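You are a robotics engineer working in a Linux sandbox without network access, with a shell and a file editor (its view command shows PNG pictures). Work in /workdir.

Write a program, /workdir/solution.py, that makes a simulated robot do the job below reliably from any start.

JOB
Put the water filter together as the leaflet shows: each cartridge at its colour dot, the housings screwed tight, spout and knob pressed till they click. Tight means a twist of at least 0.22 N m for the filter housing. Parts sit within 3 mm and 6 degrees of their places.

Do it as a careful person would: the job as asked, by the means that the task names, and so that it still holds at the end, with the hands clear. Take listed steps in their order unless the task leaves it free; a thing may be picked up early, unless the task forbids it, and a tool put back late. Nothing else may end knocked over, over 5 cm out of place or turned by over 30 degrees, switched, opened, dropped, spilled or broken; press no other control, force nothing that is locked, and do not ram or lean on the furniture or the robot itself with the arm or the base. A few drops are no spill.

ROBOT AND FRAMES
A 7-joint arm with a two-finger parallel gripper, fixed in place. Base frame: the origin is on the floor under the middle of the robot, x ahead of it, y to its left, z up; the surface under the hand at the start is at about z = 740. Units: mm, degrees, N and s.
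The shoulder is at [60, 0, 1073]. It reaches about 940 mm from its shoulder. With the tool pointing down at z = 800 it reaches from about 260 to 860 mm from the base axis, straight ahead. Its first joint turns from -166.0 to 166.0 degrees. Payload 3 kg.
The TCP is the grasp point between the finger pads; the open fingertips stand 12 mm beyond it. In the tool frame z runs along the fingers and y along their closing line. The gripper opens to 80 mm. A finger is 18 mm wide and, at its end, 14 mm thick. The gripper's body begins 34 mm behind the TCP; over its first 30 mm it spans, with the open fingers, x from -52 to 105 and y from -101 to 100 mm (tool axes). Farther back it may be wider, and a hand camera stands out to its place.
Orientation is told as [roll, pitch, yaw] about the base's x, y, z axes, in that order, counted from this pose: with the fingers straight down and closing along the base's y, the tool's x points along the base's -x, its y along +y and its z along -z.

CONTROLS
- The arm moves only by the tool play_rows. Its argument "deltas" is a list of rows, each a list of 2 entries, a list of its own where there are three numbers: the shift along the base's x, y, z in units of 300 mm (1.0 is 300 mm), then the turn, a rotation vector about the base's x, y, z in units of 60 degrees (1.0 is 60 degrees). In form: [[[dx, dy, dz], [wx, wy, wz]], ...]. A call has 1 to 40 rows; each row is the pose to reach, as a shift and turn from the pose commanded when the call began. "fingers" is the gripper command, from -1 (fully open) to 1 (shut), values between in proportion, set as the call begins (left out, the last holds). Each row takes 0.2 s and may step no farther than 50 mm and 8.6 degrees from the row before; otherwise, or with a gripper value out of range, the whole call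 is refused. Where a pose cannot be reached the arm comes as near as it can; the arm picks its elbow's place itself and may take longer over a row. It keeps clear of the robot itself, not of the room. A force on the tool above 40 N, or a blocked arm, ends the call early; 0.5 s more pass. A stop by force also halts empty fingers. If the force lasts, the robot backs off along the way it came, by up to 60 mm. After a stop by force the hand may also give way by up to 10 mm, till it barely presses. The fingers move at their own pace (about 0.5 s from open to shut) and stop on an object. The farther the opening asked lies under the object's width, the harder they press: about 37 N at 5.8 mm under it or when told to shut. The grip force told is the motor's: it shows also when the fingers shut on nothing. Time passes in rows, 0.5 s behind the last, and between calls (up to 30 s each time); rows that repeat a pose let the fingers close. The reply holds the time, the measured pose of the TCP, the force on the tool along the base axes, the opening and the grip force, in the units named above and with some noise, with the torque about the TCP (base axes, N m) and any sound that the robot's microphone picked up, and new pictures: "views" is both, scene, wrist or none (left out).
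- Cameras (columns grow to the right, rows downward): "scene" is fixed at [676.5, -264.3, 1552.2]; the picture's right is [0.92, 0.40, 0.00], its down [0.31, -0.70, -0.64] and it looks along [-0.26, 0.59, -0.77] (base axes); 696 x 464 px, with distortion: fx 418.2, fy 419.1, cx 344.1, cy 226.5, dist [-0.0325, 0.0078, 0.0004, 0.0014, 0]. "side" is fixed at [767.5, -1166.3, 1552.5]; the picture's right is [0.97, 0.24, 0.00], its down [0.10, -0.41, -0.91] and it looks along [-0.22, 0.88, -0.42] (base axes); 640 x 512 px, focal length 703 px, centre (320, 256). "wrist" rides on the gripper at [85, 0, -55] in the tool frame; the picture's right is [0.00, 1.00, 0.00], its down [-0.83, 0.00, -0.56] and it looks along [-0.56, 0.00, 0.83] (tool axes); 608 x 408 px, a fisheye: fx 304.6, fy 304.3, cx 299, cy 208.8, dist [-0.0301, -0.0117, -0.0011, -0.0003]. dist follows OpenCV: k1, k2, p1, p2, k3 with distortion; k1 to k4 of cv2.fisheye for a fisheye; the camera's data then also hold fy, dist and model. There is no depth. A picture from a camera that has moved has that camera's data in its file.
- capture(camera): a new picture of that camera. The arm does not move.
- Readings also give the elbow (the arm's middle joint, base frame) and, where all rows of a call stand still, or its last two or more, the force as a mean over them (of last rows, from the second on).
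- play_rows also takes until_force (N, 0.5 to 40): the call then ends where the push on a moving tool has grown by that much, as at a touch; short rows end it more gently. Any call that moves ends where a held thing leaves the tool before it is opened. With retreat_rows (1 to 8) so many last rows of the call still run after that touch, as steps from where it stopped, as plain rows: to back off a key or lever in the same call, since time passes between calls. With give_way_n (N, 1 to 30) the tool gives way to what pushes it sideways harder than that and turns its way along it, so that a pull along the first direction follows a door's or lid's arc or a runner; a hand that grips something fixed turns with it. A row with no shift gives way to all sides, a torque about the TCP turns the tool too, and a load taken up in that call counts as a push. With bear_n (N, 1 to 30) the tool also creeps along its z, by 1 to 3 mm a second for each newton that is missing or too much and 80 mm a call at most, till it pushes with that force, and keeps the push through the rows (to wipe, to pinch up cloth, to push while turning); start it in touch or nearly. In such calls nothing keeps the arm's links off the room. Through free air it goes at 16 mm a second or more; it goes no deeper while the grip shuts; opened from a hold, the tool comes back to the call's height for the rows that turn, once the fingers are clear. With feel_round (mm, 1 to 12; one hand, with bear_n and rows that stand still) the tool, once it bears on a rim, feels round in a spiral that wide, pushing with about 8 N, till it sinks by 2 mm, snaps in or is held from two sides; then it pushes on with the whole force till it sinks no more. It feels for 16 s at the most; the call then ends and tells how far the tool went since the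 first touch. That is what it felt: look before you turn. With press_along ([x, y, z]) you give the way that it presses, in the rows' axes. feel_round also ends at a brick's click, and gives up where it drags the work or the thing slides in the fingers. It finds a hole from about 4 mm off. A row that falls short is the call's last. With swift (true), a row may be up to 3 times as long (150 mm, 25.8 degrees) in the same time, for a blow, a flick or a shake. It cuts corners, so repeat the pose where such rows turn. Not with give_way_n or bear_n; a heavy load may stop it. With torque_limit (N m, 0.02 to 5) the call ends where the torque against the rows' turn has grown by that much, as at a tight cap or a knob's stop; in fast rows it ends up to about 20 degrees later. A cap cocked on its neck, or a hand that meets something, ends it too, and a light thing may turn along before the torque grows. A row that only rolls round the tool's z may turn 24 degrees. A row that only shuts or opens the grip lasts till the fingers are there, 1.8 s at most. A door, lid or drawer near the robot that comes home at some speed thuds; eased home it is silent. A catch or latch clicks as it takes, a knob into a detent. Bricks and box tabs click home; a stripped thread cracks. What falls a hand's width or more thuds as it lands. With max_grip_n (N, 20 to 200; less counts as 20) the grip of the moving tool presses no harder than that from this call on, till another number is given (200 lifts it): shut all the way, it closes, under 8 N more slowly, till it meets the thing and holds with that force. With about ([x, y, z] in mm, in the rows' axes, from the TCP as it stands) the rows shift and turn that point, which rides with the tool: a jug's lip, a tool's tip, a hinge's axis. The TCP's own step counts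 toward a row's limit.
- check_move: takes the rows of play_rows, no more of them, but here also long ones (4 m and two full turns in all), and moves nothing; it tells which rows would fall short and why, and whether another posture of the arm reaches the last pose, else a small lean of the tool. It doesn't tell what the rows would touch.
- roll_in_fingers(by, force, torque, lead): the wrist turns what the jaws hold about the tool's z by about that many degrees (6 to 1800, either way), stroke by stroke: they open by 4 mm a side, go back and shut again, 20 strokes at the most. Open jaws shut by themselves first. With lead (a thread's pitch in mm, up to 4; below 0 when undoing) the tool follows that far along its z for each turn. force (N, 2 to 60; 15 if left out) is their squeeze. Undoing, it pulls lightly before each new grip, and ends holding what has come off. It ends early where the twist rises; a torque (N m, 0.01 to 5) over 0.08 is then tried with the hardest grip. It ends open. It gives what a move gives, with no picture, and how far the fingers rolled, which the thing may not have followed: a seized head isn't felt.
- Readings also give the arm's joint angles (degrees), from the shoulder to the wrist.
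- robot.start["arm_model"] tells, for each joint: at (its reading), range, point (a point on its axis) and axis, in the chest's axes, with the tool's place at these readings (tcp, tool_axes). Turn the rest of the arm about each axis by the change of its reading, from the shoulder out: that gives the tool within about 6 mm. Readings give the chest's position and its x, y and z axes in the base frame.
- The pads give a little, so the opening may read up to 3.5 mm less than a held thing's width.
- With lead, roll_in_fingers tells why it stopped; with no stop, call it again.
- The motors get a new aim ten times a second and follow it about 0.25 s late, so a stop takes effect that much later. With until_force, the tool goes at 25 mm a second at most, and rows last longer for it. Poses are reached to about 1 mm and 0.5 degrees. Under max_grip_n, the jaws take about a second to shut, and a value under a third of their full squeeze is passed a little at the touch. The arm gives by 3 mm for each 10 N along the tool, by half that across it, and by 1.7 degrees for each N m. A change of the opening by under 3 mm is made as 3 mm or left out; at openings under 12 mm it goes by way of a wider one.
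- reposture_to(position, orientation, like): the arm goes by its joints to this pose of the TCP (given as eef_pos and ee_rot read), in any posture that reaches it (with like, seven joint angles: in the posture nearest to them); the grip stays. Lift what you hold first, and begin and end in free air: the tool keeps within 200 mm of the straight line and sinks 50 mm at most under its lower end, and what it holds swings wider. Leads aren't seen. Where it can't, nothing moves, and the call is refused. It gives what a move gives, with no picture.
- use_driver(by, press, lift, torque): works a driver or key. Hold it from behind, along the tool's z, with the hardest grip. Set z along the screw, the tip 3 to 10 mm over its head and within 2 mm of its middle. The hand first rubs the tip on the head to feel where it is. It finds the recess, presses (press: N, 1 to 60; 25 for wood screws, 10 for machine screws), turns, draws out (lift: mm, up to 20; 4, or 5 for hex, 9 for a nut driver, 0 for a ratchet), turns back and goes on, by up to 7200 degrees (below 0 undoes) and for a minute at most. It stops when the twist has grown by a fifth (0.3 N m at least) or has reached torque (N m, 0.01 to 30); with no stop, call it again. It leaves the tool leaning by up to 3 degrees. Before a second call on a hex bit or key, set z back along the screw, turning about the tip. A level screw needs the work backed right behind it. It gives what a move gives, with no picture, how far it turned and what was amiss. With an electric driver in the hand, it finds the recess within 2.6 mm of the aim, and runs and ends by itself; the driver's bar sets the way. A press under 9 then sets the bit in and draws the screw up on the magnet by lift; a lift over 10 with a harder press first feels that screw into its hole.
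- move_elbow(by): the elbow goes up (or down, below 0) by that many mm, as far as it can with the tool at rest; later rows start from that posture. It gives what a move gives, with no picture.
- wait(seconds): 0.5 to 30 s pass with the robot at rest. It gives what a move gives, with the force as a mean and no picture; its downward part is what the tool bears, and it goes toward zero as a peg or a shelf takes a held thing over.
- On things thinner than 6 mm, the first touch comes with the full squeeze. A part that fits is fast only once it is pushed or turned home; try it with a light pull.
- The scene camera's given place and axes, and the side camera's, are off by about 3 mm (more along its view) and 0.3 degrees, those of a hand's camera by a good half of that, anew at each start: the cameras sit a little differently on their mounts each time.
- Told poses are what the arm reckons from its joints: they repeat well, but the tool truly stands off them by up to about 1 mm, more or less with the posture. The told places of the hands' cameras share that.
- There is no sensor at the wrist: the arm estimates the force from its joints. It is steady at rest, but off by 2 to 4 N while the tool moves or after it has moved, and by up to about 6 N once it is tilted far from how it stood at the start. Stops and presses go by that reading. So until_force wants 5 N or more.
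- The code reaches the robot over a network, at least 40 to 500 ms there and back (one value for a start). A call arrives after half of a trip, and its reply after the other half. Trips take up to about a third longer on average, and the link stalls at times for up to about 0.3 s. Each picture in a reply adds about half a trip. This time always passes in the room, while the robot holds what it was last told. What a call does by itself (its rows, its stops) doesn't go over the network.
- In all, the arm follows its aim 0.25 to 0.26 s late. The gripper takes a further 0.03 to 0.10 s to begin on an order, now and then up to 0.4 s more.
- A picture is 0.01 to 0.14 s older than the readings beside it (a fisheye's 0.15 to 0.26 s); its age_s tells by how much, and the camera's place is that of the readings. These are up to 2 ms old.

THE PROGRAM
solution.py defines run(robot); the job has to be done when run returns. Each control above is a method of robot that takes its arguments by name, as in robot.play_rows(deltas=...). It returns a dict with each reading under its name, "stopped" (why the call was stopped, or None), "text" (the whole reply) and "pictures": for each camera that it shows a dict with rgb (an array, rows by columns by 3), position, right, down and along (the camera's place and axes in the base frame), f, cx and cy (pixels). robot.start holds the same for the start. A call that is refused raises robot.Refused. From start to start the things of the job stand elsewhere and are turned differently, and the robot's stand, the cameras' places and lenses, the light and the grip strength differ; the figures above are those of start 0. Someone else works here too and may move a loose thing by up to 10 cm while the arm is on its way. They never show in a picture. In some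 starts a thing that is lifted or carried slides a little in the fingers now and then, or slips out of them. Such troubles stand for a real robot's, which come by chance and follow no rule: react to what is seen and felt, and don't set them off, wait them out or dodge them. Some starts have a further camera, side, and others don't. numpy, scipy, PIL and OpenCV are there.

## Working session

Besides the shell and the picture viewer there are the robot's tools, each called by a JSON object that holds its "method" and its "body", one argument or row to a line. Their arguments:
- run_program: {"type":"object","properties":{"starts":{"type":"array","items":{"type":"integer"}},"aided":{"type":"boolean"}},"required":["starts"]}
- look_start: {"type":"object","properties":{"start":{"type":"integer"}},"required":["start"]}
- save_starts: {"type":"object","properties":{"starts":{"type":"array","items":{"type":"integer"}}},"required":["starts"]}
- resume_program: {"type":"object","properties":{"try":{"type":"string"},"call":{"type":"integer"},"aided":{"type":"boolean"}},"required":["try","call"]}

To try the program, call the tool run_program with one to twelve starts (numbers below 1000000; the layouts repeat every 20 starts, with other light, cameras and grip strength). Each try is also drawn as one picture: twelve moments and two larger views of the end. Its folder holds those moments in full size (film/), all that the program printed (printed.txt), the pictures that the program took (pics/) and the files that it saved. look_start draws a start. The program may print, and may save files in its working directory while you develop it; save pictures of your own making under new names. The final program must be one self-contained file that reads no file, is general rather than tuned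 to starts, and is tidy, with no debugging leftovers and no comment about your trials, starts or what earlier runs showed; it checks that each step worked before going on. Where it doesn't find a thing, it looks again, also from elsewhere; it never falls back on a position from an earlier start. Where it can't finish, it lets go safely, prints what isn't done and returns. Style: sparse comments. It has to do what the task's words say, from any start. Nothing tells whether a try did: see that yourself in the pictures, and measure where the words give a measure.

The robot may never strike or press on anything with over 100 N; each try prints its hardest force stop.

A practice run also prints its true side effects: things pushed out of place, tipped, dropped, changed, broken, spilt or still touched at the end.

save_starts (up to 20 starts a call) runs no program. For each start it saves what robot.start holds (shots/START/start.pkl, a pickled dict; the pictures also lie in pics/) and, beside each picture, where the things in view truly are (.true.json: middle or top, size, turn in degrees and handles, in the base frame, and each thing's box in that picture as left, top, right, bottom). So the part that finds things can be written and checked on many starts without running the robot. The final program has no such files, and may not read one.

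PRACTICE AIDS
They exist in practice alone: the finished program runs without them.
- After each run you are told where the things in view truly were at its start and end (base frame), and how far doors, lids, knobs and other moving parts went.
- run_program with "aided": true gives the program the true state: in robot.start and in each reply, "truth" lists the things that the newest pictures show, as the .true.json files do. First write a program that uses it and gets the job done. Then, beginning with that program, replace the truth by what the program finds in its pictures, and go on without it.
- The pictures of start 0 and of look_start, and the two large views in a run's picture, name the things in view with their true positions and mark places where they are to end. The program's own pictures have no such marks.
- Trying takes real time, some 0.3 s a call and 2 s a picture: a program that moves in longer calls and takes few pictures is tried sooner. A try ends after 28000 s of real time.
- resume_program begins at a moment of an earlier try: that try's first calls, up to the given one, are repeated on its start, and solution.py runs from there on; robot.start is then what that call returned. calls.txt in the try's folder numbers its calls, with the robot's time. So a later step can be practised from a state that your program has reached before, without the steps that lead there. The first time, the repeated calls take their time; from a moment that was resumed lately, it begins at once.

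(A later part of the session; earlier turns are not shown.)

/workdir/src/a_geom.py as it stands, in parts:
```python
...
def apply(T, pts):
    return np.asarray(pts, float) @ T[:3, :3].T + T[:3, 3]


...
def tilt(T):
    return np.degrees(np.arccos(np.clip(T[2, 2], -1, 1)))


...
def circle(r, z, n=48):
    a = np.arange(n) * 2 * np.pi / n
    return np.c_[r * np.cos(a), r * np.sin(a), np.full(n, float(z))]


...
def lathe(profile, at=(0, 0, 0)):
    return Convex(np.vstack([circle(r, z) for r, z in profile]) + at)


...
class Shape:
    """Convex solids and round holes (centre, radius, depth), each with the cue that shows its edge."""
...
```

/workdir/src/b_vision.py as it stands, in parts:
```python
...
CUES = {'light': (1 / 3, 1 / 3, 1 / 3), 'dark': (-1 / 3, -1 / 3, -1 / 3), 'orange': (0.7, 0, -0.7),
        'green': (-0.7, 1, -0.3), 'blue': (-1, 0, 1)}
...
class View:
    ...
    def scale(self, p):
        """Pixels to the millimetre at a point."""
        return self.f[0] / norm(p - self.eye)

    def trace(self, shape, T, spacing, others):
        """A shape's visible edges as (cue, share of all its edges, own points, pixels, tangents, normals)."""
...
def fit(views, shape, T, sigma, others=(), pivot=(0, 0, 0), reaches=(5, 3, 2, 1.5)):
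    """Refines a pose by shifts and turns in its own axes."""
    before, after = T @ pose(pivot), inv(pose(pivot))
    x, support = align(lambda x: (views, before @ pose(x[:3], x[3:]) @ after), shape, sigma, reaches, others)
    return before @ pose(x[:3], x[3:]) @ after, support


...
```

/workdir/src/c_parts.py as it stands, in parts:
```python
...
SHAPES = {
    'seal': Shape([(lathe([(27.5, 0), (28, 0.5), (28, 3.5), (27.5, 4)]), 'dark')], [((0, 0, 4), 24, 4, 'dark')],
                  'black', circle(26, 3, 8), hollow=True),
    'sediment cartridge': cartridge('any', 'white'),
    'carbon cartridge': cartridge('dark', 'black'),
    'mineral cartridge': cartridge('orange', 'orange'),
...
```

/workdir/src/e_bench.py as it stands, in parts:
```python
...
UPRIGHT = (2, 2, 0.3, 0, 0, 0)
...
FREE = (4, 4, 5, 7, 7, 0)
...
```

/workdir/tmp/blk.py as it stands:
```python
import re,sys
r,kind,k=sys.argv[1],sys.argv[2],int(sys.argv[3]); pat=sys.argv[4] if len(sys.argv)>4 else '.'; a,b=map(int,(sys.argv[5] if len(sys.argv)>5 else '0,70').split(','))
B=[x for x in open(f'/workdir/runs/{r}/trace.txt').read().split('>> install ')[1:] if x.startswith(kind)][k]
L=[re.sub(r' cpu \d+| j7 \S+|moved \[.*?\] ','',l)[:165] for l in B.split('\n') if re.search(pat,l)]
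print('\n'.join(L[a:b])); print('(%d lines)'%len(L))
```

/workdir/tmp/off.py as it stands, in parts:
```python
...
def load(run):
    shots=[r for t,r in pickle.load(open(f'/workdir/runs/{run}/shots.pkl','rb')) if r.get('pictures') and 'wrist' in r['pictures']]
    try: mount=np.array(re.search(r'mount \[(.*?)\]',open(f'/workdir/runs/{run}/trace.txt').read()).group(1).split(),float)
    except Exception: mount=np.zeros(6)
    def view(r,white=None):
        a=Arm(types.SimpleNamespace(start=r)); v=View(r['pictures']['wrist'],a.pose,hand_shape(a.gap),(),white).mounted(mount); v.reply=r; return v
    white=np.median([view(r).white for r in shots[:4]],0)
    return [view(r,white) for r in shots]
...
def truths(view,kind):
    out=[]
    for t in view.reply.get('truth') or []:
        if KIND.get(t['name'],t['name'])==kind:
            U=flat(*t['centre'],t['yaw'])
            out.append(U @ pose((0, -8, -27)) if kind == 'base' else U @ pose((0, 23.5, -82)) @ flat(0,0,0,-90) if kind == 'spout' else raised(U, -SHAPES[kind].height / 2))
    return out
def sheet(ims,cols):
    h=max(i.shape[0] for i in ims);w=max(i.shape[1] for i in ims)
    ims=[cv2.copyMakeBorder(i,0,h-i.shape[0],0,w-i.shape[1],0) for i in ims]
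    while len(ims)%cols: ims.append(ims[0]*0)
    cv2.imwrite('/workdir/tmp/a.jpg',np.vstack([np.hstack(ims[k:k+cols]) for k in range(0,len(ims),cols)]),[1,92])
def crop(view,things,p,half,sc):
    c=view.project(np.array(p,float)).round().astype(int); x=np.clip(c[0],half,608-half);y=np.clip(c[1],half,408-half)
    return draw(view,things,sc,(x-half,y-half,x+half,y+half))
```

```bash
cd /workdir/tmp; python blk.py 028_start16 knob 0 '.' 0,75 | cut -c1-150; grep -h "STOP.*[4-9][0-9] N\|STOP.*force" ../runs/028_start6/trace.txt | head -3; awk -F'F ' '/ F /{split($2,a,/[\[\], ]+/); if (a[2]^2+a[3]^2+a[4]^2>900) print}' ../runs/028_start6/trace.txt | cut -c1-200
```

```text
knob (143.1, -26.65)
>> pick knob
>> take knob
604 1262.6 3   [472.5, 349.2, 1000.5] [0.1, -0.2, -22.6] F [-0.5, 1.4, -0.8] M -0.12 gap 64.0 0.0
605 1265.2 10  g80 [628.9, 85.4, 999.1] [0.3, 0.3, 9.6] F [-0.7, 2.1, 0.8] M 0.01 gap 80.0 0.0
606 LOOK 81 [628.8, 85.7, 999.3] [0.3, 0.2, 9.6]
   search knob 0.99 [628.9 85.8 744.0|0.0 0.0 0]
   fit knob [630.2 85.0 744.0|0.0 0.0 0] sup 0.65 err [1.2, 0.0, 0.5] tilt 0
   fit knob [631.3 85.4 739.8|-8.2 0.3 0] sup 0.88 err [1.0, 0.4, -3.8] tilt 0
   search trim ring 0.67 [582.3 37.5 744.0|0.0 0.0 0]
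   fit trim ring [583.1 39.3 744.0|0.0 0.0 0] sup 0.70 err [0.1, 0.3, -0.0] tilt 0
   search spout 0.50 [738.1 185.8 746.0|0.0 0.0 -135]
   fit spout [736.2 185.8 746.0|0.0 0.0 -135] sup 0.50 err [0.6, 2.2, 0.0] tilt 0
607 1275.1 14 {'until': 8} g35 [628.3, 84.7, 798.2] [-0.2, 0.2, 9.9] F [0.3, 0.9, 1.2] M 0.19 gap 35.3 0.0
608 LOOK 82 [628.3, 84.7, 798.4] [-0.2, 0.2, 9.9]
   search knob 0.42 [624.9 84.9 744.0|0.0 0.0 0]
>> scan housing tray
609 1278.7 11   [628.1, 85.4, 1070.4] [-0.2, 0.2, 9.9] F [-0.1, 1.3, -0.3] M -0.09 gap 35.3 0.0
610 1280.7 7  g80 [649.8, 150.3, 1074.3] [-0.1, 19.6, 14.4] F [-0.2, -0.2, 0.4] M -0.09 gap 80.0 0.0
611 LOOK 83 [649.8, 150.4, 1074.3] [0.0, 19.6, 14.4]
612 1285.1 15  g80 [618.6, 169.2, 1075.3] [-0.1, 20.2, 104.8] F [-0.7, 0.4, -0.3] M -0.04 gap 80.0 0.1
613 LOOK 84 [618.6, 169.2, 1075.2] [-0.1, 20.2, 104.7]
   search housing tray 0.86 [625.5 144.7 740.0|0.0 0.0 -134]
   fit housing tray [626.6 145.2 740.0|0.0 0.0 -135] sup 0.30 
   search housing tray 0.82 [623.6 145.2 740.0|0.0 0.0 45]
   fit housing tray [626.5 145.2 740.0|0.0 0.0 45] sup 0.30 
   search spout 0.44 [737.4 185.1 746.0|0.0 0.0 -138]
   fit spout [735.7 185.6 746.0|0.0 0.0 -137] sup 0.49 err [0.1, 2.0, 0.0] tilt 0
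   FOUND spout True ['0.44 [735.7 185.6 746.0|0.0 0.0 -137] err [0.1, 2.0, 0.0] tilt 0']
   search knob 0.99 [658.5 174.7 744.0|0.0 0.0 0]
   fit knob [657.7 174.2 744.0|0.0 0.0 0] sup 0.69 err [-1.3, 2.2, 0.5] tilt 0
   fit knob [658.1 175.4 740.4|-0.3 -6.6 -0] sup 0.84 err [-0.9, 2.3, -3.1] tilt 0
   fit knob [465.3 330.3 770.0|0.0 0.0 0] sup 0.23 err [-193.7, 158.3, 26.5] tilt 0
   fit knob [464.1 334.8 775.3|-4.7 -6.2 -0] sup 0.92 err [-195.7, 161.8, 31.7] tilt 0
   FOUND knob True ['0.84 [657.7 174.2 744.0|0.0 0.0 0] err [-1.3, 2.2, 0.5] tilt 0']
   search trim ring 0.89 [658.5 174.7 744.0|0.0 0.0 0]
   fit trim ring [659.6 178.4 744.0|0.0 0.0 0] sup 0.39 err [76.6, 139.4, 0.0] tilt 0
   fit trim ring [492.9 360.6 770.0|0.0 0.0 0] sup 0.39 err [-90.1, 321.6, 26.0] tilt 0
   fit trim ring [752.3 203.0 744.0|0.0 0.0 0] sup 0.40 err [169.3, 164.0, -0.0] tilt 0
   fit trim ring [583.5 39.4 744.0|0.0 0.0 0] sup 0.72 err [0.5, 0.4, -0.0] tilt 0
   fit trim ring [770.6 374.9 740.0|0.0 0.0 0] sup 0.37 err [187.6, 335.9, -4.0] tilt 0
   fit trim ring [485.3 330.6 770.0|0.0 0.0 0] sup 0.37 err [-97.7, 291.6, 26.0] tilt 0
   fit trim ring [400.3 385.1 770.0|0.0 0.0 0] sup 0.45 err [-182.7, 346.1, 26.0] tilt 0
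   fit trim ring [537.1 307.3 770.0|0.0 0.0 0] sup 0.25 err [-45.9, 268.3, 26.0] tilt 0
   fit trim ring [526.3 261.7 770.0|0.0 0.0 0] sup 0.21 err [-56.7, 222.7, 26.0] tilt 0
   FOUND trim ring True ['0.66 [583.5 39.4 744.0|0.0 0.0 0] err [0.5, 0.4, -0.0] tilt 0', '0.43 [400.3 385.1 770.0|0.0 0.0 0] err [-182.7, 346.1, 26.0
>> take knob
614 1299.3 23  g80 [658.6, 174.2, 1000.7] [0.3, -0.1, -35.0] F [-0.7, 1.1, 0.3] M 0.16 gap 80.0 0.1
615 LOOK 85 [658.6, 174.3, 1000.7] [0.3, -0.1, -35.0]
   search knob 0.99 [658.2 173.2 744.0|0.0 0.0 0]
   fit knob [657.7 174.1 744.0|0.0 0.0 0] sup 0.61 err [-1.3, 2.1, 0.5] tilt 0
   fit knob [660.2 172.3 740.2|-6.5 3.4 0] sup 0.79 err [0.1, 0.8, -3.4] tilt 0
   search trim ring 0.72 [582.5 39.9 744.0|0.0 0.0 0]
   fit trim ring [583.4 39.8 744.0|0.0 0.0 0] sup 0.95 err [0.4, 0.8, -0.0] tilt 0
   search spout 0.53 [737.3 183.0 746.0|0.0 0.0 -137]
   fit spout [735.4 184.6 746.0|0.0 0.0 -135] sup 0.74 err [-0.2, 1.0, 0.0] tilt 0
616 1306.9 14 {'until': 8} g35 [657.7, 174.3, 861.0] [0.4, -0.3, -35.0] F [-0.6, 1.7, 1.9] M 0.0 gap 35.5 0.0 STOP row 9: touch
617 1308.0 7 {'until': 8} g35 [658.1, 174.2, 860.9] [0.1, -0.5, -35.2] F [-0.9, 1.0, 1.7] M -0.05 gap 35.5 0.0 STOP row 2: touch
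!! trouble in take the hand met something on the way down
!! trouble in pick the hand met something on the way down
>> free_hand
>> find_base
618 1310.4 9   [657.3, 174.0, 1069.7] [-0.1, 0.1, -35.2] F [-0.2, 1.7, -0.6] M 0.11 gap 35.5 0.0
619 1314.2 16  g80 [449.6, 406.5, 1075.8] [0.1, 20.0, 46.5] F [0.1, 0.7, 0.0] M -0.1 gap 80.0 0.1
620 LOOK 86 [449.7, 406.1, 1075.7] [0.1, 20.0, 46.4]
   search base 0.63 [431.7 388.1 740.0|0.0 0.0 -43]
   fit base [430.8 388.4 740.0|0.0 0.0 -44] sup 0.63 err [-1.6, 1.1, 0.0] tilt 0
621 1320.0 12  g80 [420.7, 410.4, 1075.2] [-0.1, 20.2, 116.0] F [-1.0, 0.8, -0.1] M 0.05 gap 80.0 0.1
622 LOOK 87 [420.7, 410.4, 1075.1] [-0.1, 20.2, 116.0]
   search base 0.67 [431.7 388.1 740.0|0.0 0.0 -43]
   fit base [431.0 388.2 740.0|0.0 0.0 -44] sup 0.65 err [-1.4, 0.9, 0.0] tilt 0
>> inspect knob (143.1, -26.65)
623 1327.3 10  g80 [515.7, 270.1, 999.8] [-0.3, -0.2, 81.6] F [-0.8, 1.4, 1.5] M -0.08 gap 80.0 0.1
624 1334.3 11 {'until': 8}  [516.3, 270.3, 844.3] [0.2, -0.2, 81.6] F [-0.2, 1.5, 1.2] M 0.09 gap 80.0 0.0
625 LOOK 88 [516.3, 270.2, 844.5] [0.2, -0.2, 81.6]
(569 lines)
662 1430.9 7 {'bear_': 14}  [471.4, -216.5, 783.6] [-0.2, -8.4, 136.1] F [0.6, -0.3, 4.0] M 0.13 gap 34.9 32.8 j7 -127.4 STOP row 5: the force on the tool passed its limit at 48 N (the readings ar
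```

```bash
cd /workdir/tmp; python blk.py 028_start16 knob 0 '>>|!!|STOP|SEAT|FOUND knob|g0|HEARD' 8,90 | cut -c1-140; python blk.py 028_start6 trim 0 '^[0-9]' 14,30 | cut -c1-150
```

```text
!! trouble in pick the hand met something on the way down
>> free_hand
>> find_base
>> inspect knob (143.1, -26.65)
   SEAT knob None
>> scan housing tray
   FOUND knob True ['0.90 [657.9 173.3 744.0|0.0 0.0 0] err [-1.1, 1.3, 0.5] tilt 0']
>> pick knob
>> take knob
633 1367.9 14 {'until': 8} g35 [658.7, 173.8, 861.9] [0.1, -0.4, -29.9] F [-0.9, 0.9, 3.0] M 0.06 gap 35.4 0.1 STOP row 10: touch
634 1369.0 7 {'until': 8} g35 [658.6, 173.5, 861.6] [0.2, -0.6, -30.0] F [-0.7, 1.0, 1.2] M 0.04 gap 35.4 0.1 STOP row 2: touch
!! trouble in take the hand met something on the way down
!! trouble in pick the hand met something on the way down
>> free_hand
>> find_base
>> inspect knob (143.1, -26.65)
   SEAT knob None
>> scan housing tray
   FOUND knob True ['0.83 [658.0 174.5 744.0|0.0 0.0 0] err [-1.0, 2.5, 0.5] tilt 0']
>> pick knob
>> take knob
650 1428.7 14 {'until': 8} g35 [658.7, 174.8, 860.9] [0.5, -0.5, -35.2] F [0.2, 0.2, 1.9] M 0.1 gap 35.0 0.0 STOP row 10: touch
651 1429.8 7 {'until': 8} g35 [659.5, 174.7, 861.7] [0.3, -0.2, -35.0] F [0.0, 0.7, 3.6] M 0.05 gap 35.0 0.0 STOP row 2: touch
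!! trouble in take the hand met something on the way down
!! trouble in pick the hand met something on the way down
>> free_hand
>> find_base
>> inspect knob (143.1, -26.65)
   SEAT knob None
>> scan housing tray
   FOUND knob True ['0.94 [660.0 174.5 740.5|-7.1 -3.2 -0] err [-0.2, 1.0, -3.0] tilt 0']
>> pick knob
>> take knob
671 1497.8 6  g0 [657.7, 173.1, 757.9] [0.1, -10.9, 4.8] F [-1.1, 1.9, 2.1] M 0.1 gap 25.0 34.9
>> lift
>> insert knob (143.1, -26.65)
>> bring knob (143.1, -26.65)
>> carry
681 1525.5 16 {'until': 7}  [520.5, 258.8, 795.0] [-2.7, -16.7, 111.9] F [-0.6, 1.2, 2.9] M 0.16 gap 25.0 35.0 STOP row 13: touch
682 1527.0 7 {'until': 7}  [520.6, 258.8, 794.9] [-2.7, -16.7, 111.9] F [0.1, 1.4, 2.3] M 0.1 gap 25.0 35.2 STOP row 4: touch
>> fasten knob (143.1, -26.65)
>> push_down knob (143.1, -26.65)
!! trouble in fasten the knob does not go home
>> free_hand
>> find_base
>> inspect knob (143.1, -26.65)
   SEAT knob None
>> scan housing tray
   FOUND knob True ['0.93 [540.7 224.0 740.0|0.0 0.0 0] err [-2.3, 2.0, -4.5] tilt 137']
>> pick knob
>> take knob
724 1634.8 6  g0 [540.6, 222.9, 755.2] [0.1, -0.4, 135.1] F [-0.3, 0.3, 0.9] M -0.04 gap 26.2 35.3
>> lift
>> insert knob (143.1, -26.65)
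>> bring knob (143.1, -26.65)
>> carry
733 1656.5 16 {'until': 7}  [520.6, 263.9, 795.7] [-3.4, -21.2, 112.3] F [0.5, 1.8, 1.4] M 0.13 gap 25.8 34.8 STOP row 5: touch
>> bring knob (143.1, -26.65)
741 1670.5 16 {'until': 7}  [519.7, 266.6, 792.8] [-4.8, -41.7, 121.2] F [1.6, 2.2, 1.6] M 0.14 gap 25.8 35.1 STOP row 6: touch
742 1671.9 14 {'until': 7}  [519.6, 266.7, 792.7] [-4.9, -41.7, 121.2] F [1.7, 2.3, 1.6] M 0.14 gap 25.8 34.4 STOP row 4: touch
>> bring knob (143.1, -26.65)
750 1686.8 16 {'until': 7}  [516.0, 264.5, 792.6] [-3.8, -41.2, 60.4] F [1.1, 1.6, 1.3] M 0.19 gap 25.4 34.5 STOP row 8: touch
751 1688.4 13 {'until': 7}  [515.8, 264.3, 792.5] [-3.9, -41.3, 60.5] F [1.1, 1.5, 1.8] M 0.28 gap 25.4 35.6 STOP row 5: touch
>> bring knob (143.1, -26.65)
>> find_base
>> carry
!! trouble in insert the knob does not go onto its seat
>> free_hand
>> put_down
>> carry
>> find_base
>> inspect knob (143.1, -26.65)
   SEAT knob None
>> scan housing tray
   FOUND knob True ['0.97 [539.8 224.4 740.0|0.0 0.0 0] err [-2.2, 2.4, -4.5] tilt 145']
>> pick knob
>> take knob
792 1819.6 8 {'until': 8}  [539.4, 224.2, 778.2] [-1.1, 32.5, 134.9] F [-2.3, 0.7, -0.3] M 0.03 gap 34.9 0.1 STOP row 8: touch
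794 1821.8 9 {'until': 8}  [541.5, 223.3, 777.2] [-0.5, 33.4, 134.4] F [-1.8, 0.1, 1.1] M 0.11 gap 34.9 0.0 STOP row 4: the arm was blocked
795 1823.3 9 {'until': 8}  [545.3, 221.9, 774.2] [-1.3, 33.8, 134.0] F [-1.3, 0.5, 0.7] M -0.06 gap 34.9 0.0 STOP row 5: the arm was blocked
796 1825.5 8 {'until': 8}  [546.5, 210.7, 777.2] [-1.5, 33.9, 134.0] F [-0.7, 1.2, -1.3] M 0.04 gap 34.9 0.2 STOP row 4: the arm was blocked
797 1828.2 10 {'until': 8}  [545.8, 207.6, 772.4] [-1.3, 33.9, 133.8] F [-0.2, 0.6, -0.1] M 0.09 gap 34.9 0.0 STOP row 7: the arm was blocke
(95 lines)
653 1413.8 3 {'until': 8}  [472.0, -216.8, 811.7] [-0.1, -7.9, 136.1] F [-0.1, 0.3, 0.9] M 0.09 gap 34.9 32.9
654 1414.8 2   [471.2, -217.3, 811.8] [0.0, -7.9, 136.1] F [-0.3, 0.2, 1.2] M 0.12 gap 34.9 33.2
655 1415.8 2   [471.2, -217.3, 811.8] [0.0, -7.9, 136.1] F [-0.3, 0.2, 1.3] M 0.1 gap 34.9 33.3
656 1416.9 2   [471.2, -217.3, 811.8] [0.0, -7.9, 136.1] F [-0.3, 0.1, 1.3] M 0.11 gap 34.9 32.3
657 1417.9 2   [471.9, -216.8, 811.6] [0.0, -7.9, 136.1] F [-0.5, 0.1, 1.6] M 0.11 gap 34.9 32.9
658 1423.5 25 {'until': 7}  [471.3, -216.5, 786.4] [-0.2, -8.4, 136.1] F [0.4, -0.1, 0.6] M 0.14 gap 34.9 33.4
659 1425.5 7 {'bear_': 7}  [471.9, -216.8, 785.3] [-0.2, -8.3, 136.2] F [-2.2, 0.1, 8.6] M 0.15 gap 34.9 33.2
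660 1427.5 7 {'bear_': 6}  [472.2, -217.0, 785.2] [-0.2, -8.3, 136.1] F [0.4, -0.1, 4.6] M 0.13 gap 34.9 33.1
661 1429.5 7 {'bear_': 10}  [472.2, -216.8, 785.2] [-0.2, -8.2, 136.2] F [1.9, -0.6, 10.2] M 0.13 gap 34.9 33.2
662 1430.9 7 {'bear_': 14}  [471.4, -216.5, 783.6] [-0.2, -8.4, 136.1] F [0.6, -0.3, 4.0] M 0.13 gap 34.9 32.8 STOP row 5: the force on the tool passe
663 1432.9 7 {'bear_': 14}  [471.4, -216.5, 783.5] [0.0, -8.2, 136.1] F [-3.5, 0.8, 15.1] M 0.08 gap 34.9 33.3
664 1434.3 4 {'bear_': 1}  [471.4, -216.6, 783.6] [-0.2, -8.4, 136.1] F [0.6, -0.3, 0.3] M 0.15 gap 34.9 33.0
665 1435.7 3  g43.5 [471.3, -216.6, 783.7] [-0.2, -8.4, 136.1] F [0.6, -0.4, 0.0] M 0.15 gap 43.9 0.0
666 1437.2 3   [471.3, -216.5, 830.7] [-0.2, -8.3, 136.1] F [-1.6, -0.6, 0.7] M 0.18 gap 43.9 0.1
667 1439.4 8  g26 [470.9, -218.4, 830.4] [0.1, -8.0, 101.0] F [-1.0, 0.3, -0.1] M 0.17 gap 25.9 0.0
668 1440.7 2 {'until': 8}  [471.0, -218.0, 818.8] [0.0, -8.0, 101.1] F [-0.4, 0.4, 1.2] M 0.23 gap 25.9 0.0
(38 lines)
```

```bash
cd /workdir/tmp; cat > v3.py <<'E'
from off import *
ims=[]
for run in ('028_start6','026_start0'):
    t=open(f'/workdir/runs/{run}/trace.txt').read(); V=load(run)
    ks=[int(x) for x in re.findall(r'LOOK (\d+)',t.split('>> take knob')[1])[:5]]
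    for k in (ks[0],ks[1],ks[3],ks[4]):
        U=truths(V[k],'knob')[0]; U=fit([V[k]],SHAPES['knob'],U,UPRIGHT)[0]
        h=int(22*V[k].scale(U[:3,3]))
        ims.append(cv2.resize(crop(V[k],[(SHAPES['knob'],U)],apply(U,(0,0,10)),h,max(3,400//(2*h))),(400,400)))
V=load('028_start16'); t=open(f'/workdir/runs/028_start16/trace.txt').read()
ks=[int(x) for x in re.findall(r'LOOK (\d+)',t.split('>> take knob')[-2])[:4]]
for k in ks:
    U=truths(V[k],'knob')[0]; ims.append(cv2.resize(crop(V[k],[],apply(U,(0,0,10)),int(40*V[k].scale(U[:3,3])),3),(400,400)))
sheet(ims,4); print([x for x in V[k].reply['truth'] if 'knob' in x['name']])
E
python v3.py
```

```text
Traceback (most recent call last):
  File "/workdir/tmp/v3.py", line 6, in <module>
    for k in (ks[0],ks[1],ks[3],ks[4]):
                                ~~^^^
IndexError: list index out of range
```

View /workdir/tmp/a.jpg

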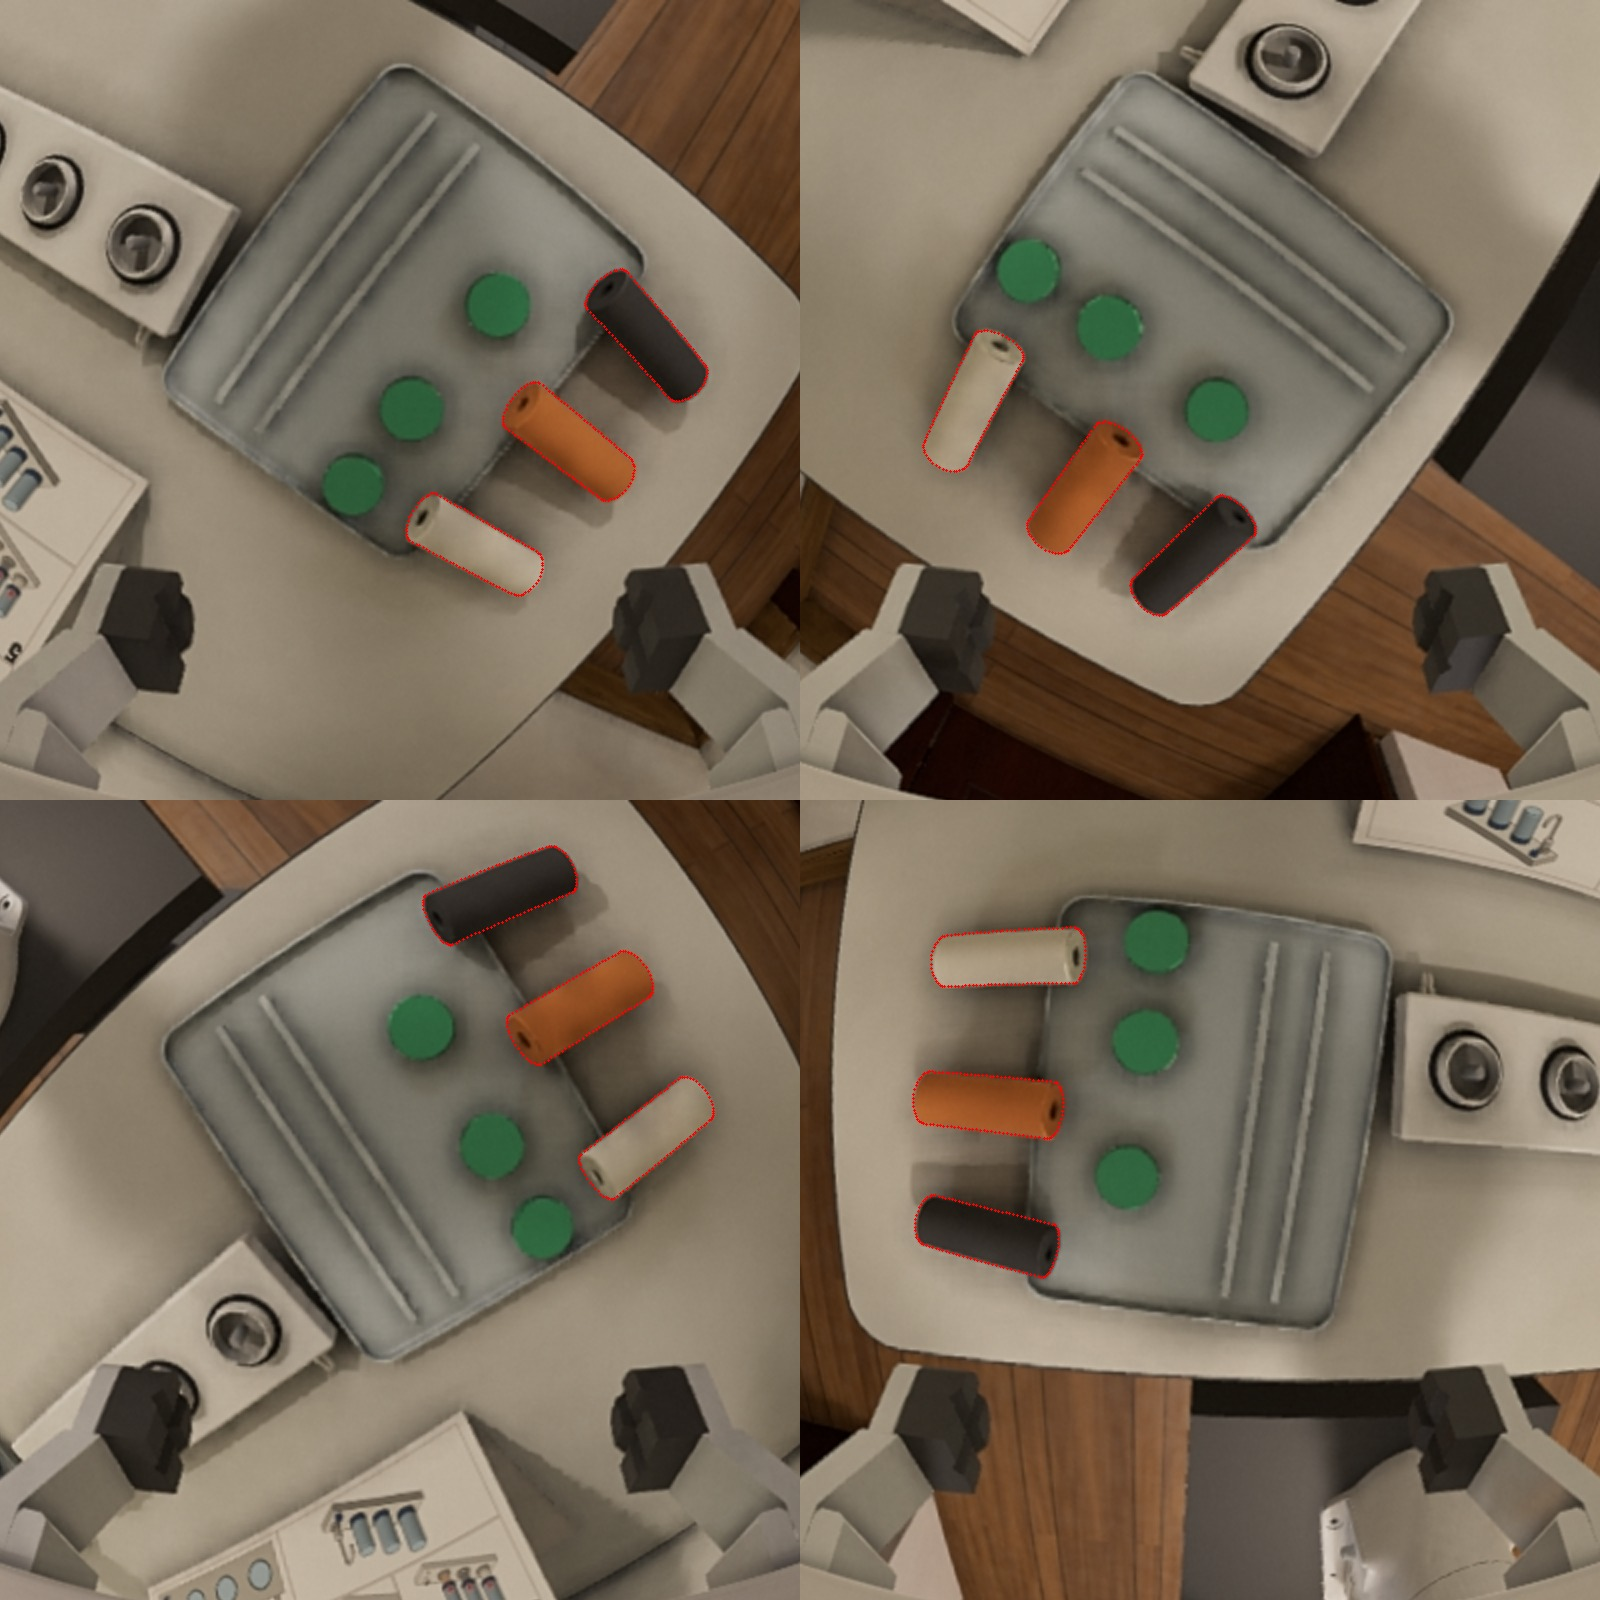

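```bash
cd /workdir/tmp; sed -i "s/t.split('>> take knob')\[1\]/t.split('>> install knob')[1]/; s/(ks\[0\],ks\[1\],ks\[3\],ks\[4\])/(ks[0],ks[1],ks[3],ks[4])/" v3.py; rm a.jpg; python v3.py
```

```text
[{'name': 'valve knob', 'centre': [519.0, 264.0, 825.0], 'size': [26.0, 26.0, 19.0], 'yaw': -126.0, 'tilt': 159, 'foot_top_z': [810.0, 840.0]}]
```

View /workdir/tmp/a.jpg

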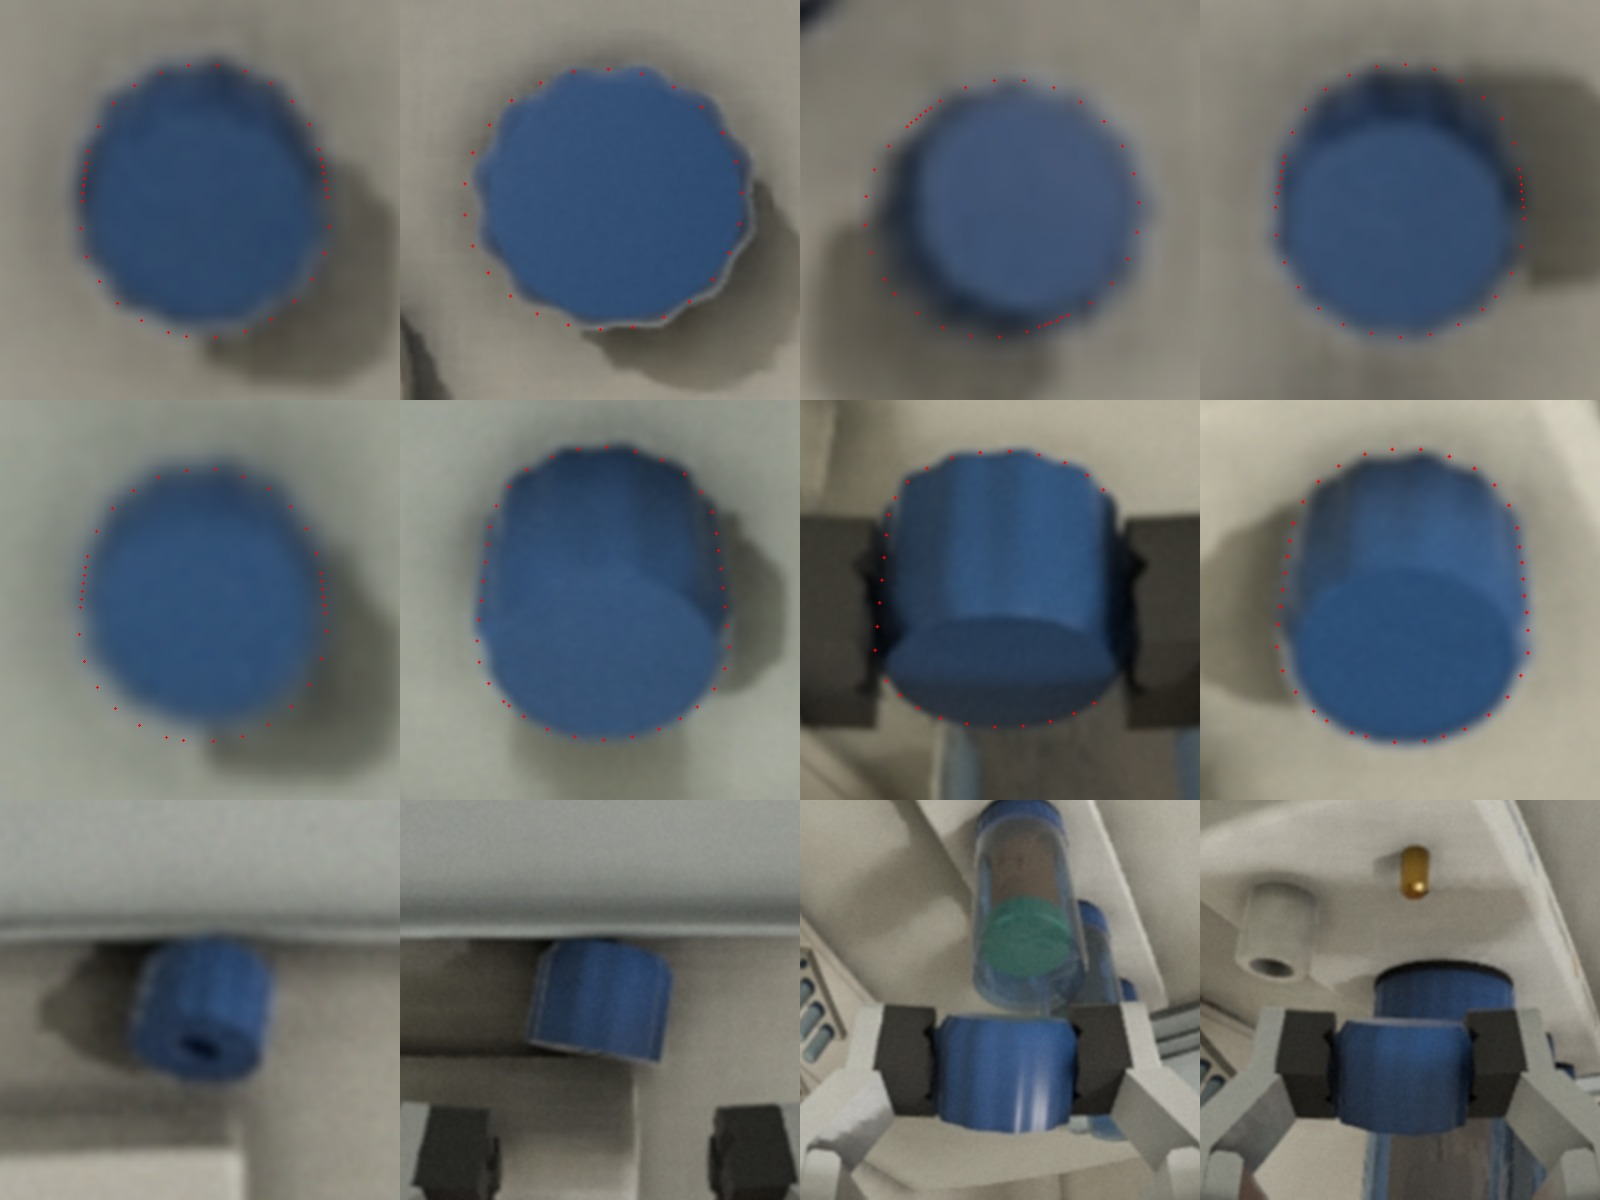

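```bash
cd /workdir/tmp; python blk.py 028_start6 knob 0 'knob|LOOK|g0|!!|>>' 0,50 | cut -c1-130; grep -h "FOUND knob" ../runs/028_start6/trace.txt | cut -c1-120
```

```text
knob (143.1, -26.65)
>> pick knob
>> take knob
589 LOOK 80 [354.0, -435.7, 1000.1] [-0.3, 0.0, -35.1]
   search knob 0.99 [354.1 -435.0 744.0|0.0 0.0 0]
   fit knob [354.9 -434.6 744.0|0.0 0.0 0] sup 0.74 err [-0.1, 0.4, 0.5] tilt 0
591 LOOK 81 [353.3, -435.3, 798.1] [0.1, -0.2, -35.1]
   search knob 0.43 [353.3 -430.9 744.0|0.0 0.0 0]
>> scan housing tray
594 LOOK 82 [421.4, -409.7, 1074.5] [0.1, 20.1, -48.5]
596 LOOK 83 [423.8, -374.6, 1075.4] [-0.2, 19.9, 41.1]
   search knob 0.99 [293.6 -387.8 744.0|0.0 0.0 0]
   fit knob [290.8 -388.8 744.0|0.0 0.0 0] sup 0.51 err [-4.2, 1.2, 0.5] tilt 0
   fit knob [291.3 -389.2 741.7|5.0 -0.1 0] sup 0.81 err [-2.9, 0.8, -1.9] tilt 0
   fit knob [434.5 -153.7 770.0|0.0 0.0 0] sup 0.09 err [139.5, 236.3, 26.5] tilt 0
   fit knob [434.6 -153.8 770.0|0.0 0.0 0] sup 0.00 err [139.6, 236.2, 26.5] tilt 0
   FOUND knob True ['0.90 [291.3 -389.2 741.7|5.0 -0.1 0] err [-2.9, 0.8, -1.9] tilt 0']
>> take knob
598 LOOK 84 [291.9, -389.3, 999.8] [-5.0, 0.6, -89.8]
   search knob 0.99 [293.3 -390.2 741.7|5.0 -0.1 0]
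   fit knob [293.3 -389.4 741.7|5.0 -0.1 0] sup 0.56 err [-0.8, 0.6, -1.9] tilt 0
   fit knob [293.5 -392.5 737.1|1.7 7.2 0] sup 0.93 err [-1.2, -1.3, -6.5] tilt 0
600 LOOK 85 [296.5, -389.4, 795.8] [-4.8, 0.2, -89.8]
   search knob 0.99 [292.6 -390.3 741.7|5.0 -0.1 0]
   fit knob [293.0 -391.0 741.7|5.0 -0.1 0] sup 0.74 err [-1.2, -1.0, -1.8] tilt 0
   fit knob [293.6 -390.6 743.6|2.1 9.1 0] sup 0.82 err [-1.0, 0.9, -0.0] tilt 0
603 1300.1 6  g0 [294.1, -388.3, 758.2] [-2.2, -9.1, -89.3] F [-1.0, 1.0, 2.0] M 0.05 gap 25.2 33.5
>> lift
>> insert knob (143.1, -26.65)
>> bring knob (143.1, -26.65)
>> carry
608 LOOK 86 [424.2, -226.0, 999.9] [-0.2, 0.0, 66.5]
   fit knob [424.6 -224.0 983.6|0.0 0.4 66] sup 0.81 err [0.6, 2.0, -1.9] tilt 9
610 LOOK 87 [422.8, -226.6, 833.0] [-0.1, 0.0, 66.0]
   fit knob [423.5 -224.2 816.4|0.3 0.8 66] sup 0.71 err [0.5, 2.9, -2.1] tilt 9
>> bring knob (143.1, -26.65)
616 LOOK 88 [422.9, -227.2, 832.7] [0.1, -1.2, 66.4]
   fit knob [423.4 -224.7 816.3|0.1 -0.0 66] sup 0.64 err [0.4, 2.3, -2.2] tilt 7
>> bring knob (143.1, -26.65)
624 LOOK 89 [423.2, -227.8, 831.2] [-0.3, -1.5, 66.9]
   fit knob [423.7 -225.1 815.3|-0.2 0.3 67] sup 0.73 err [0.7, 3.0, -1.2] tilt 7
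626 LOOK 90 [423.3, -227.7, 832.9] [0.1, -1.1, 71.7]
   fit knob [423.9 -225.4 817.0|0.4 0.9 72] sup 0.70 err [-0.0, 2.7, -1.5] tilt 7
>> fasten knob (143.1, -26.65)
>> inspect knob (143.1, -26.65)
638 LOOK 91 [423.7, -226.1, 843.9] [0.1, -2.0, 70.8]
   search knob 0.99 [424.1 -225.1 769.5|0.0 0.0 -179]
   fit knob [424.1 -225.0 769.3|0.1 -0.2 -179] sup 0.74 err [0.1, 0.9, -1.2] tilt 0
   SEAT knob [0.0 -0.1 -1.2|-0.1 0.2 0]
(49 lines)
   FOUND knob True ['0.81 [353.6 -435.5 744.0|0.0 0.0 0] err [-1.4, -0.5, 0.5] tilt 0']
   FOUND knob True ['0.90 [291.3 -389.2 741.7|5.0 -0.1 0] err [-2.9, 0.8, -1.9] tilt 0']
```

```bash
cd /workdir/tmp; cat > k1.py <<'E'
from off import *
import glob,collections
CUES['navy']=(-1,0,0.4); CUES['red']=(-1,0,0)
M={(c,r):Shape([(lathe([(r,0),(r,17.5),(r-1.2,19)]),c)],(),'deep blue',circle(6,19,5)) for c in ('blue','dark','any','navy','red') for r in (12.4,12.7)}
R=collections.defaultdict(list)
for f in sorted(glob.glob('/workdir/runs/026*')+glob.glob('/workdir/runs/027*')):
    run=f.split('/')[-1]; t=open(f+'/trace.txt').read()
    if '>> install knob' not in t: continue
    V=load(run); sc=[int(x) for x in re.findall(r'LOOK (\d+)',t.split('FOUND knob')[0])[-2:]]
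    ks=[int(x) for x in re.findall(r'LOOK (\d+)',t.split('>> install knob')[1].split('>> install')[0])]
    if len(ks)!=5: continue
    for name,idx in dict(scan=sc,high=ks[:1],close=ks[:2],hand=ks[3:4],seat=ks[4:]).items():
        vs=[V[j] for j in idx]; U=truths(vs[-1],'knob')[0]
        if name!='hand': U[2,3]=744 if name!='seat' else 770.5
        for m,shape in M.items():
            W,sup=fit(vs,shape,U,UPRIGHT if name!='hand' else (1.5,1.5,1.5,.5,.5,0),reaches=(4,3,2,1.5)); W2,s2=fit(vs,shape,W,FREE,(),shape.middle[:3,3],reaches=(9,7,5,3,2,1.5))
            R[name,m].append([norm((W-U)[:2,3]),sup,s2-sup,tilt(W2)])
for k,v in R.items(): v=np.array(v); print(k,'err %.2f/%.1f sup %.2f/%.2f gain %.2f tilt %.1f/%.1f'%(v[:,0].mean(),v[:,0].max(),v[:,1].mean(),v[:,1].min(),v[:,2].max(),v[:,3].mean(),v[:,3].max()))
E
python k1.py
```

```text
('scan', ('blue', 12.4)) err 1.18/2.1 sup 0.70/0.61 gain 0.31 tilt 2.5/4.7
('scan', ('blue', 12.7)) err 1.74/2.6 sup 0.56/0.47 gain 0.37 tilt 2.5/4.7
('scan', ('dark', 12.4)) err 1.13/2.0 sup 0.84/0.77 gain 0.10 tilt 3.8/6.3
('scan', ('dark', 12.7)) err 1.23/2.2 sup 0.84/0.77 gain 0.10 tilt 4.1/6.2
('scan', ('any', 12.4)) err 0.99/2.2 sup 0.87/0.75 gain 0.09 tilt 3.4/5.0
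('scan', ('any', 12.7)) err 1.08/2.0 sup 0.83/0.74 gain 0.16 tilt 4.5/6.2
('scan', ('navy', 12.4)) err 0.97/2.1 sup 1.00/0.97 gain 0.03 tilt 4.5/6.0
('scan', ('navy', 12.7)) err 0.88/2.0 sup 0.99/0.95 gain 0.05 tilt 5.4/7.7
('scan', ('red', 12.4)) err 1.14/2.0 sup 0.99/0.94 gain 0.04 tilt 3.0/5.0
('scan', ('red', 12.7)) err 1.11/1.9 sup 0.98/0.94 gain 0.06 tilt 4.4/6.6
('high', ('blue', 12.4)) err 0.92/1.6 sup 0.72/0.54 gain 0.42 tilt 6.2/7.6
('high', ('blue', 12.7)) err 0.92/1.7 sup 0.53/0.42 gain 0.46 tilt 8.3/9.4
('high', ('dark', 12.4)) err 0.86/1.7 sup 0.81/0.72 gain 0.06 tilt 4.1/5.0
('high', ('dark', 12.7)) err 0.80/1.3 sup 0.77/0.58 gain 0.17 tilt 5.7/6.9
('high', ('any', 12.4)) err 0.93/1.9 sup 0.96/0.90 gain 0.08 tilt 4.2/5.0
('high', ('any', 12.7)) err 0.87/1.5 sup 0.89/0.62 gain 0.29 tilt 6.0/7.0
('high', ('navy', 12.4)) err 0.89/1.9 sup 1.00/0.93 gain 0.07 tilt 4.9/5.7
('high', ('navy', 12.7)) err 0.74/1.5 sup 0.80/0.62 gain 0.38 tilt 6.5/7.3
('high', ('red', 12.4)) err 0.90/1.8 sup 0.95/0.89 gain 0.11 tilt 4.8/5.9
('high', ('red', 12.7)) err 0.77/1.4 sup 0.84/0.66 gain 0.30 tilt 6.4/7.6
('close', ('blue', 12.4)) err 0.71/1.6 sup 0.75/0.70 gain 0.14 tilt 8.9/10.6
('close', ('blue', 12.7)) err 0.75/1.9 sup 0.55/0.45 gain 0.42 tilt 11.9/15.3
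('close', ('dark', 12.4)) err 0.82/2.0 sup 0.82/0.75 gain 0.04 tilt 4.2/5.3
('close', ('dark', 12.7)) err 0.73/1.8 sup 0.73/0.67 gain 0.11 tilt 6.9/8.8
('close', ('any', 12.4)) err 0.81/2.0 sup 0.89/0.85 gain 0.04 tilt 4.5/6.4
('close', ('any', 12.7)) err 0.74/1.8 sup 0.81/0.76 gain 0.13 tilt 7.4/8.8
('close', ('navy', 12.4)) err 0.80/1.9 sup 0.89/0.85 gain 0.05 tilt 5.5/7.2
('close', ('navy', 12.7)) err 0.73/1.8 sup 0.78/0.73 gain 0.22 tilt 8.6/9.7
('close', ('red', 12.4)) err 0.80/1.9 sup 0.89/0.86 gain 0.05 tilt 5.2/7.1
('close', ('red', 12.7)) err 0.73/1.8 sup 0.78/0.74 gain 0.17 tilt 7.9/9.2
('hand', ('blue', 12.4)) err 0.94/1.5 sup 0.84/0.72 gain 0.13 tilt 4.9/6.7
('hand', ('blue', 12.7)) err 1.42/2.2 sup 0.86/0.74 gain 0.11 tilt 4.6/7.2
('hand', ('dark', 12.4)) err 0.90/1.5 sup 0.88/0.80 gain 0.01 tilt 2.0/3.5
('hand', ('dark', 12.7)) err 1.10/1.9 sup 0.92/0.80 gain 0.08 tilt 2.4/3.9
('hand', ('any', 12.4)) err 0.90/1.5 sup 0.92/0.85 gain 0.03 tilt 2.2/5.9
('hand', ('any', 12.7)) err 1.09/1.9 sup 0.94/0.85 gain 0.06 tilt 2.0/3.6
('hand', ('navy', 12.4)) err 0.89/1.4 sup 0.91/0.81 gain 0.03 tilt 2.4/4.2
('hand', ('navy', 12.7)) err 1.17/2.0 sup 0.94/0.84 gain 0.04 tilt 2.7/4.5
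('hand', ('red', 12.4)) err 0.89/1.4 sup 0.91/0.81 gain 0.05 tilt 2.2/3.7
('hand', ('red', 12.7)) err 1.13/1.9 sup 0.94/0.82 gain 0.07 tilt 2.5/4.2
('seat', ('blue', 12.4)) err 1.12/2.2 sup 0.71/0.65 gain 0.27 tilt 12.1/13.8
('seat', ('blue', 12.7)) err 1.29/2.3 sup 0.54/0.50 gain 0.43 tilt 11.6/13.5
('seat', ('dark', 12.4)) err 1.03/2.0 sup 0.74/0.63 gain 0.16 tilt 3.9/7.6
('seat', ('dark', 12.7)) err 1.00/2.1 sup 0.61/0.52 gain 0.27 tilt 3.7/7.1
('seat', ('any', 12.4)) err 1.02/2.2 sup 0.83/0.76 gain 0.11 tilt 5.9/8.9
('seat', ('any', 12.7)) err 1.02/2.2 sup 0.71/0.59 gain 0.23 tilt 6.0/8.1
('seat', ('navy', 12.4)) err 1.03/2.2 sup 0.82/0.77 gain 0.13 tilt 6.7/9.6
('seat', ('navy', 12.7)) err 0.97/2.1 sup 0.64/0.56 gain 0.33 tilt 6.1/8.7
('seat', ('red', 12.4)) err 1.04/2.2 sup 0.79/0.75 gain 0.14 tilt 5.3/8.8
('seat', ('red', 12.7)) err 0.96/2.1 sup 0.64/0.58 gain 0.28 tilt 4.9/7.9
```

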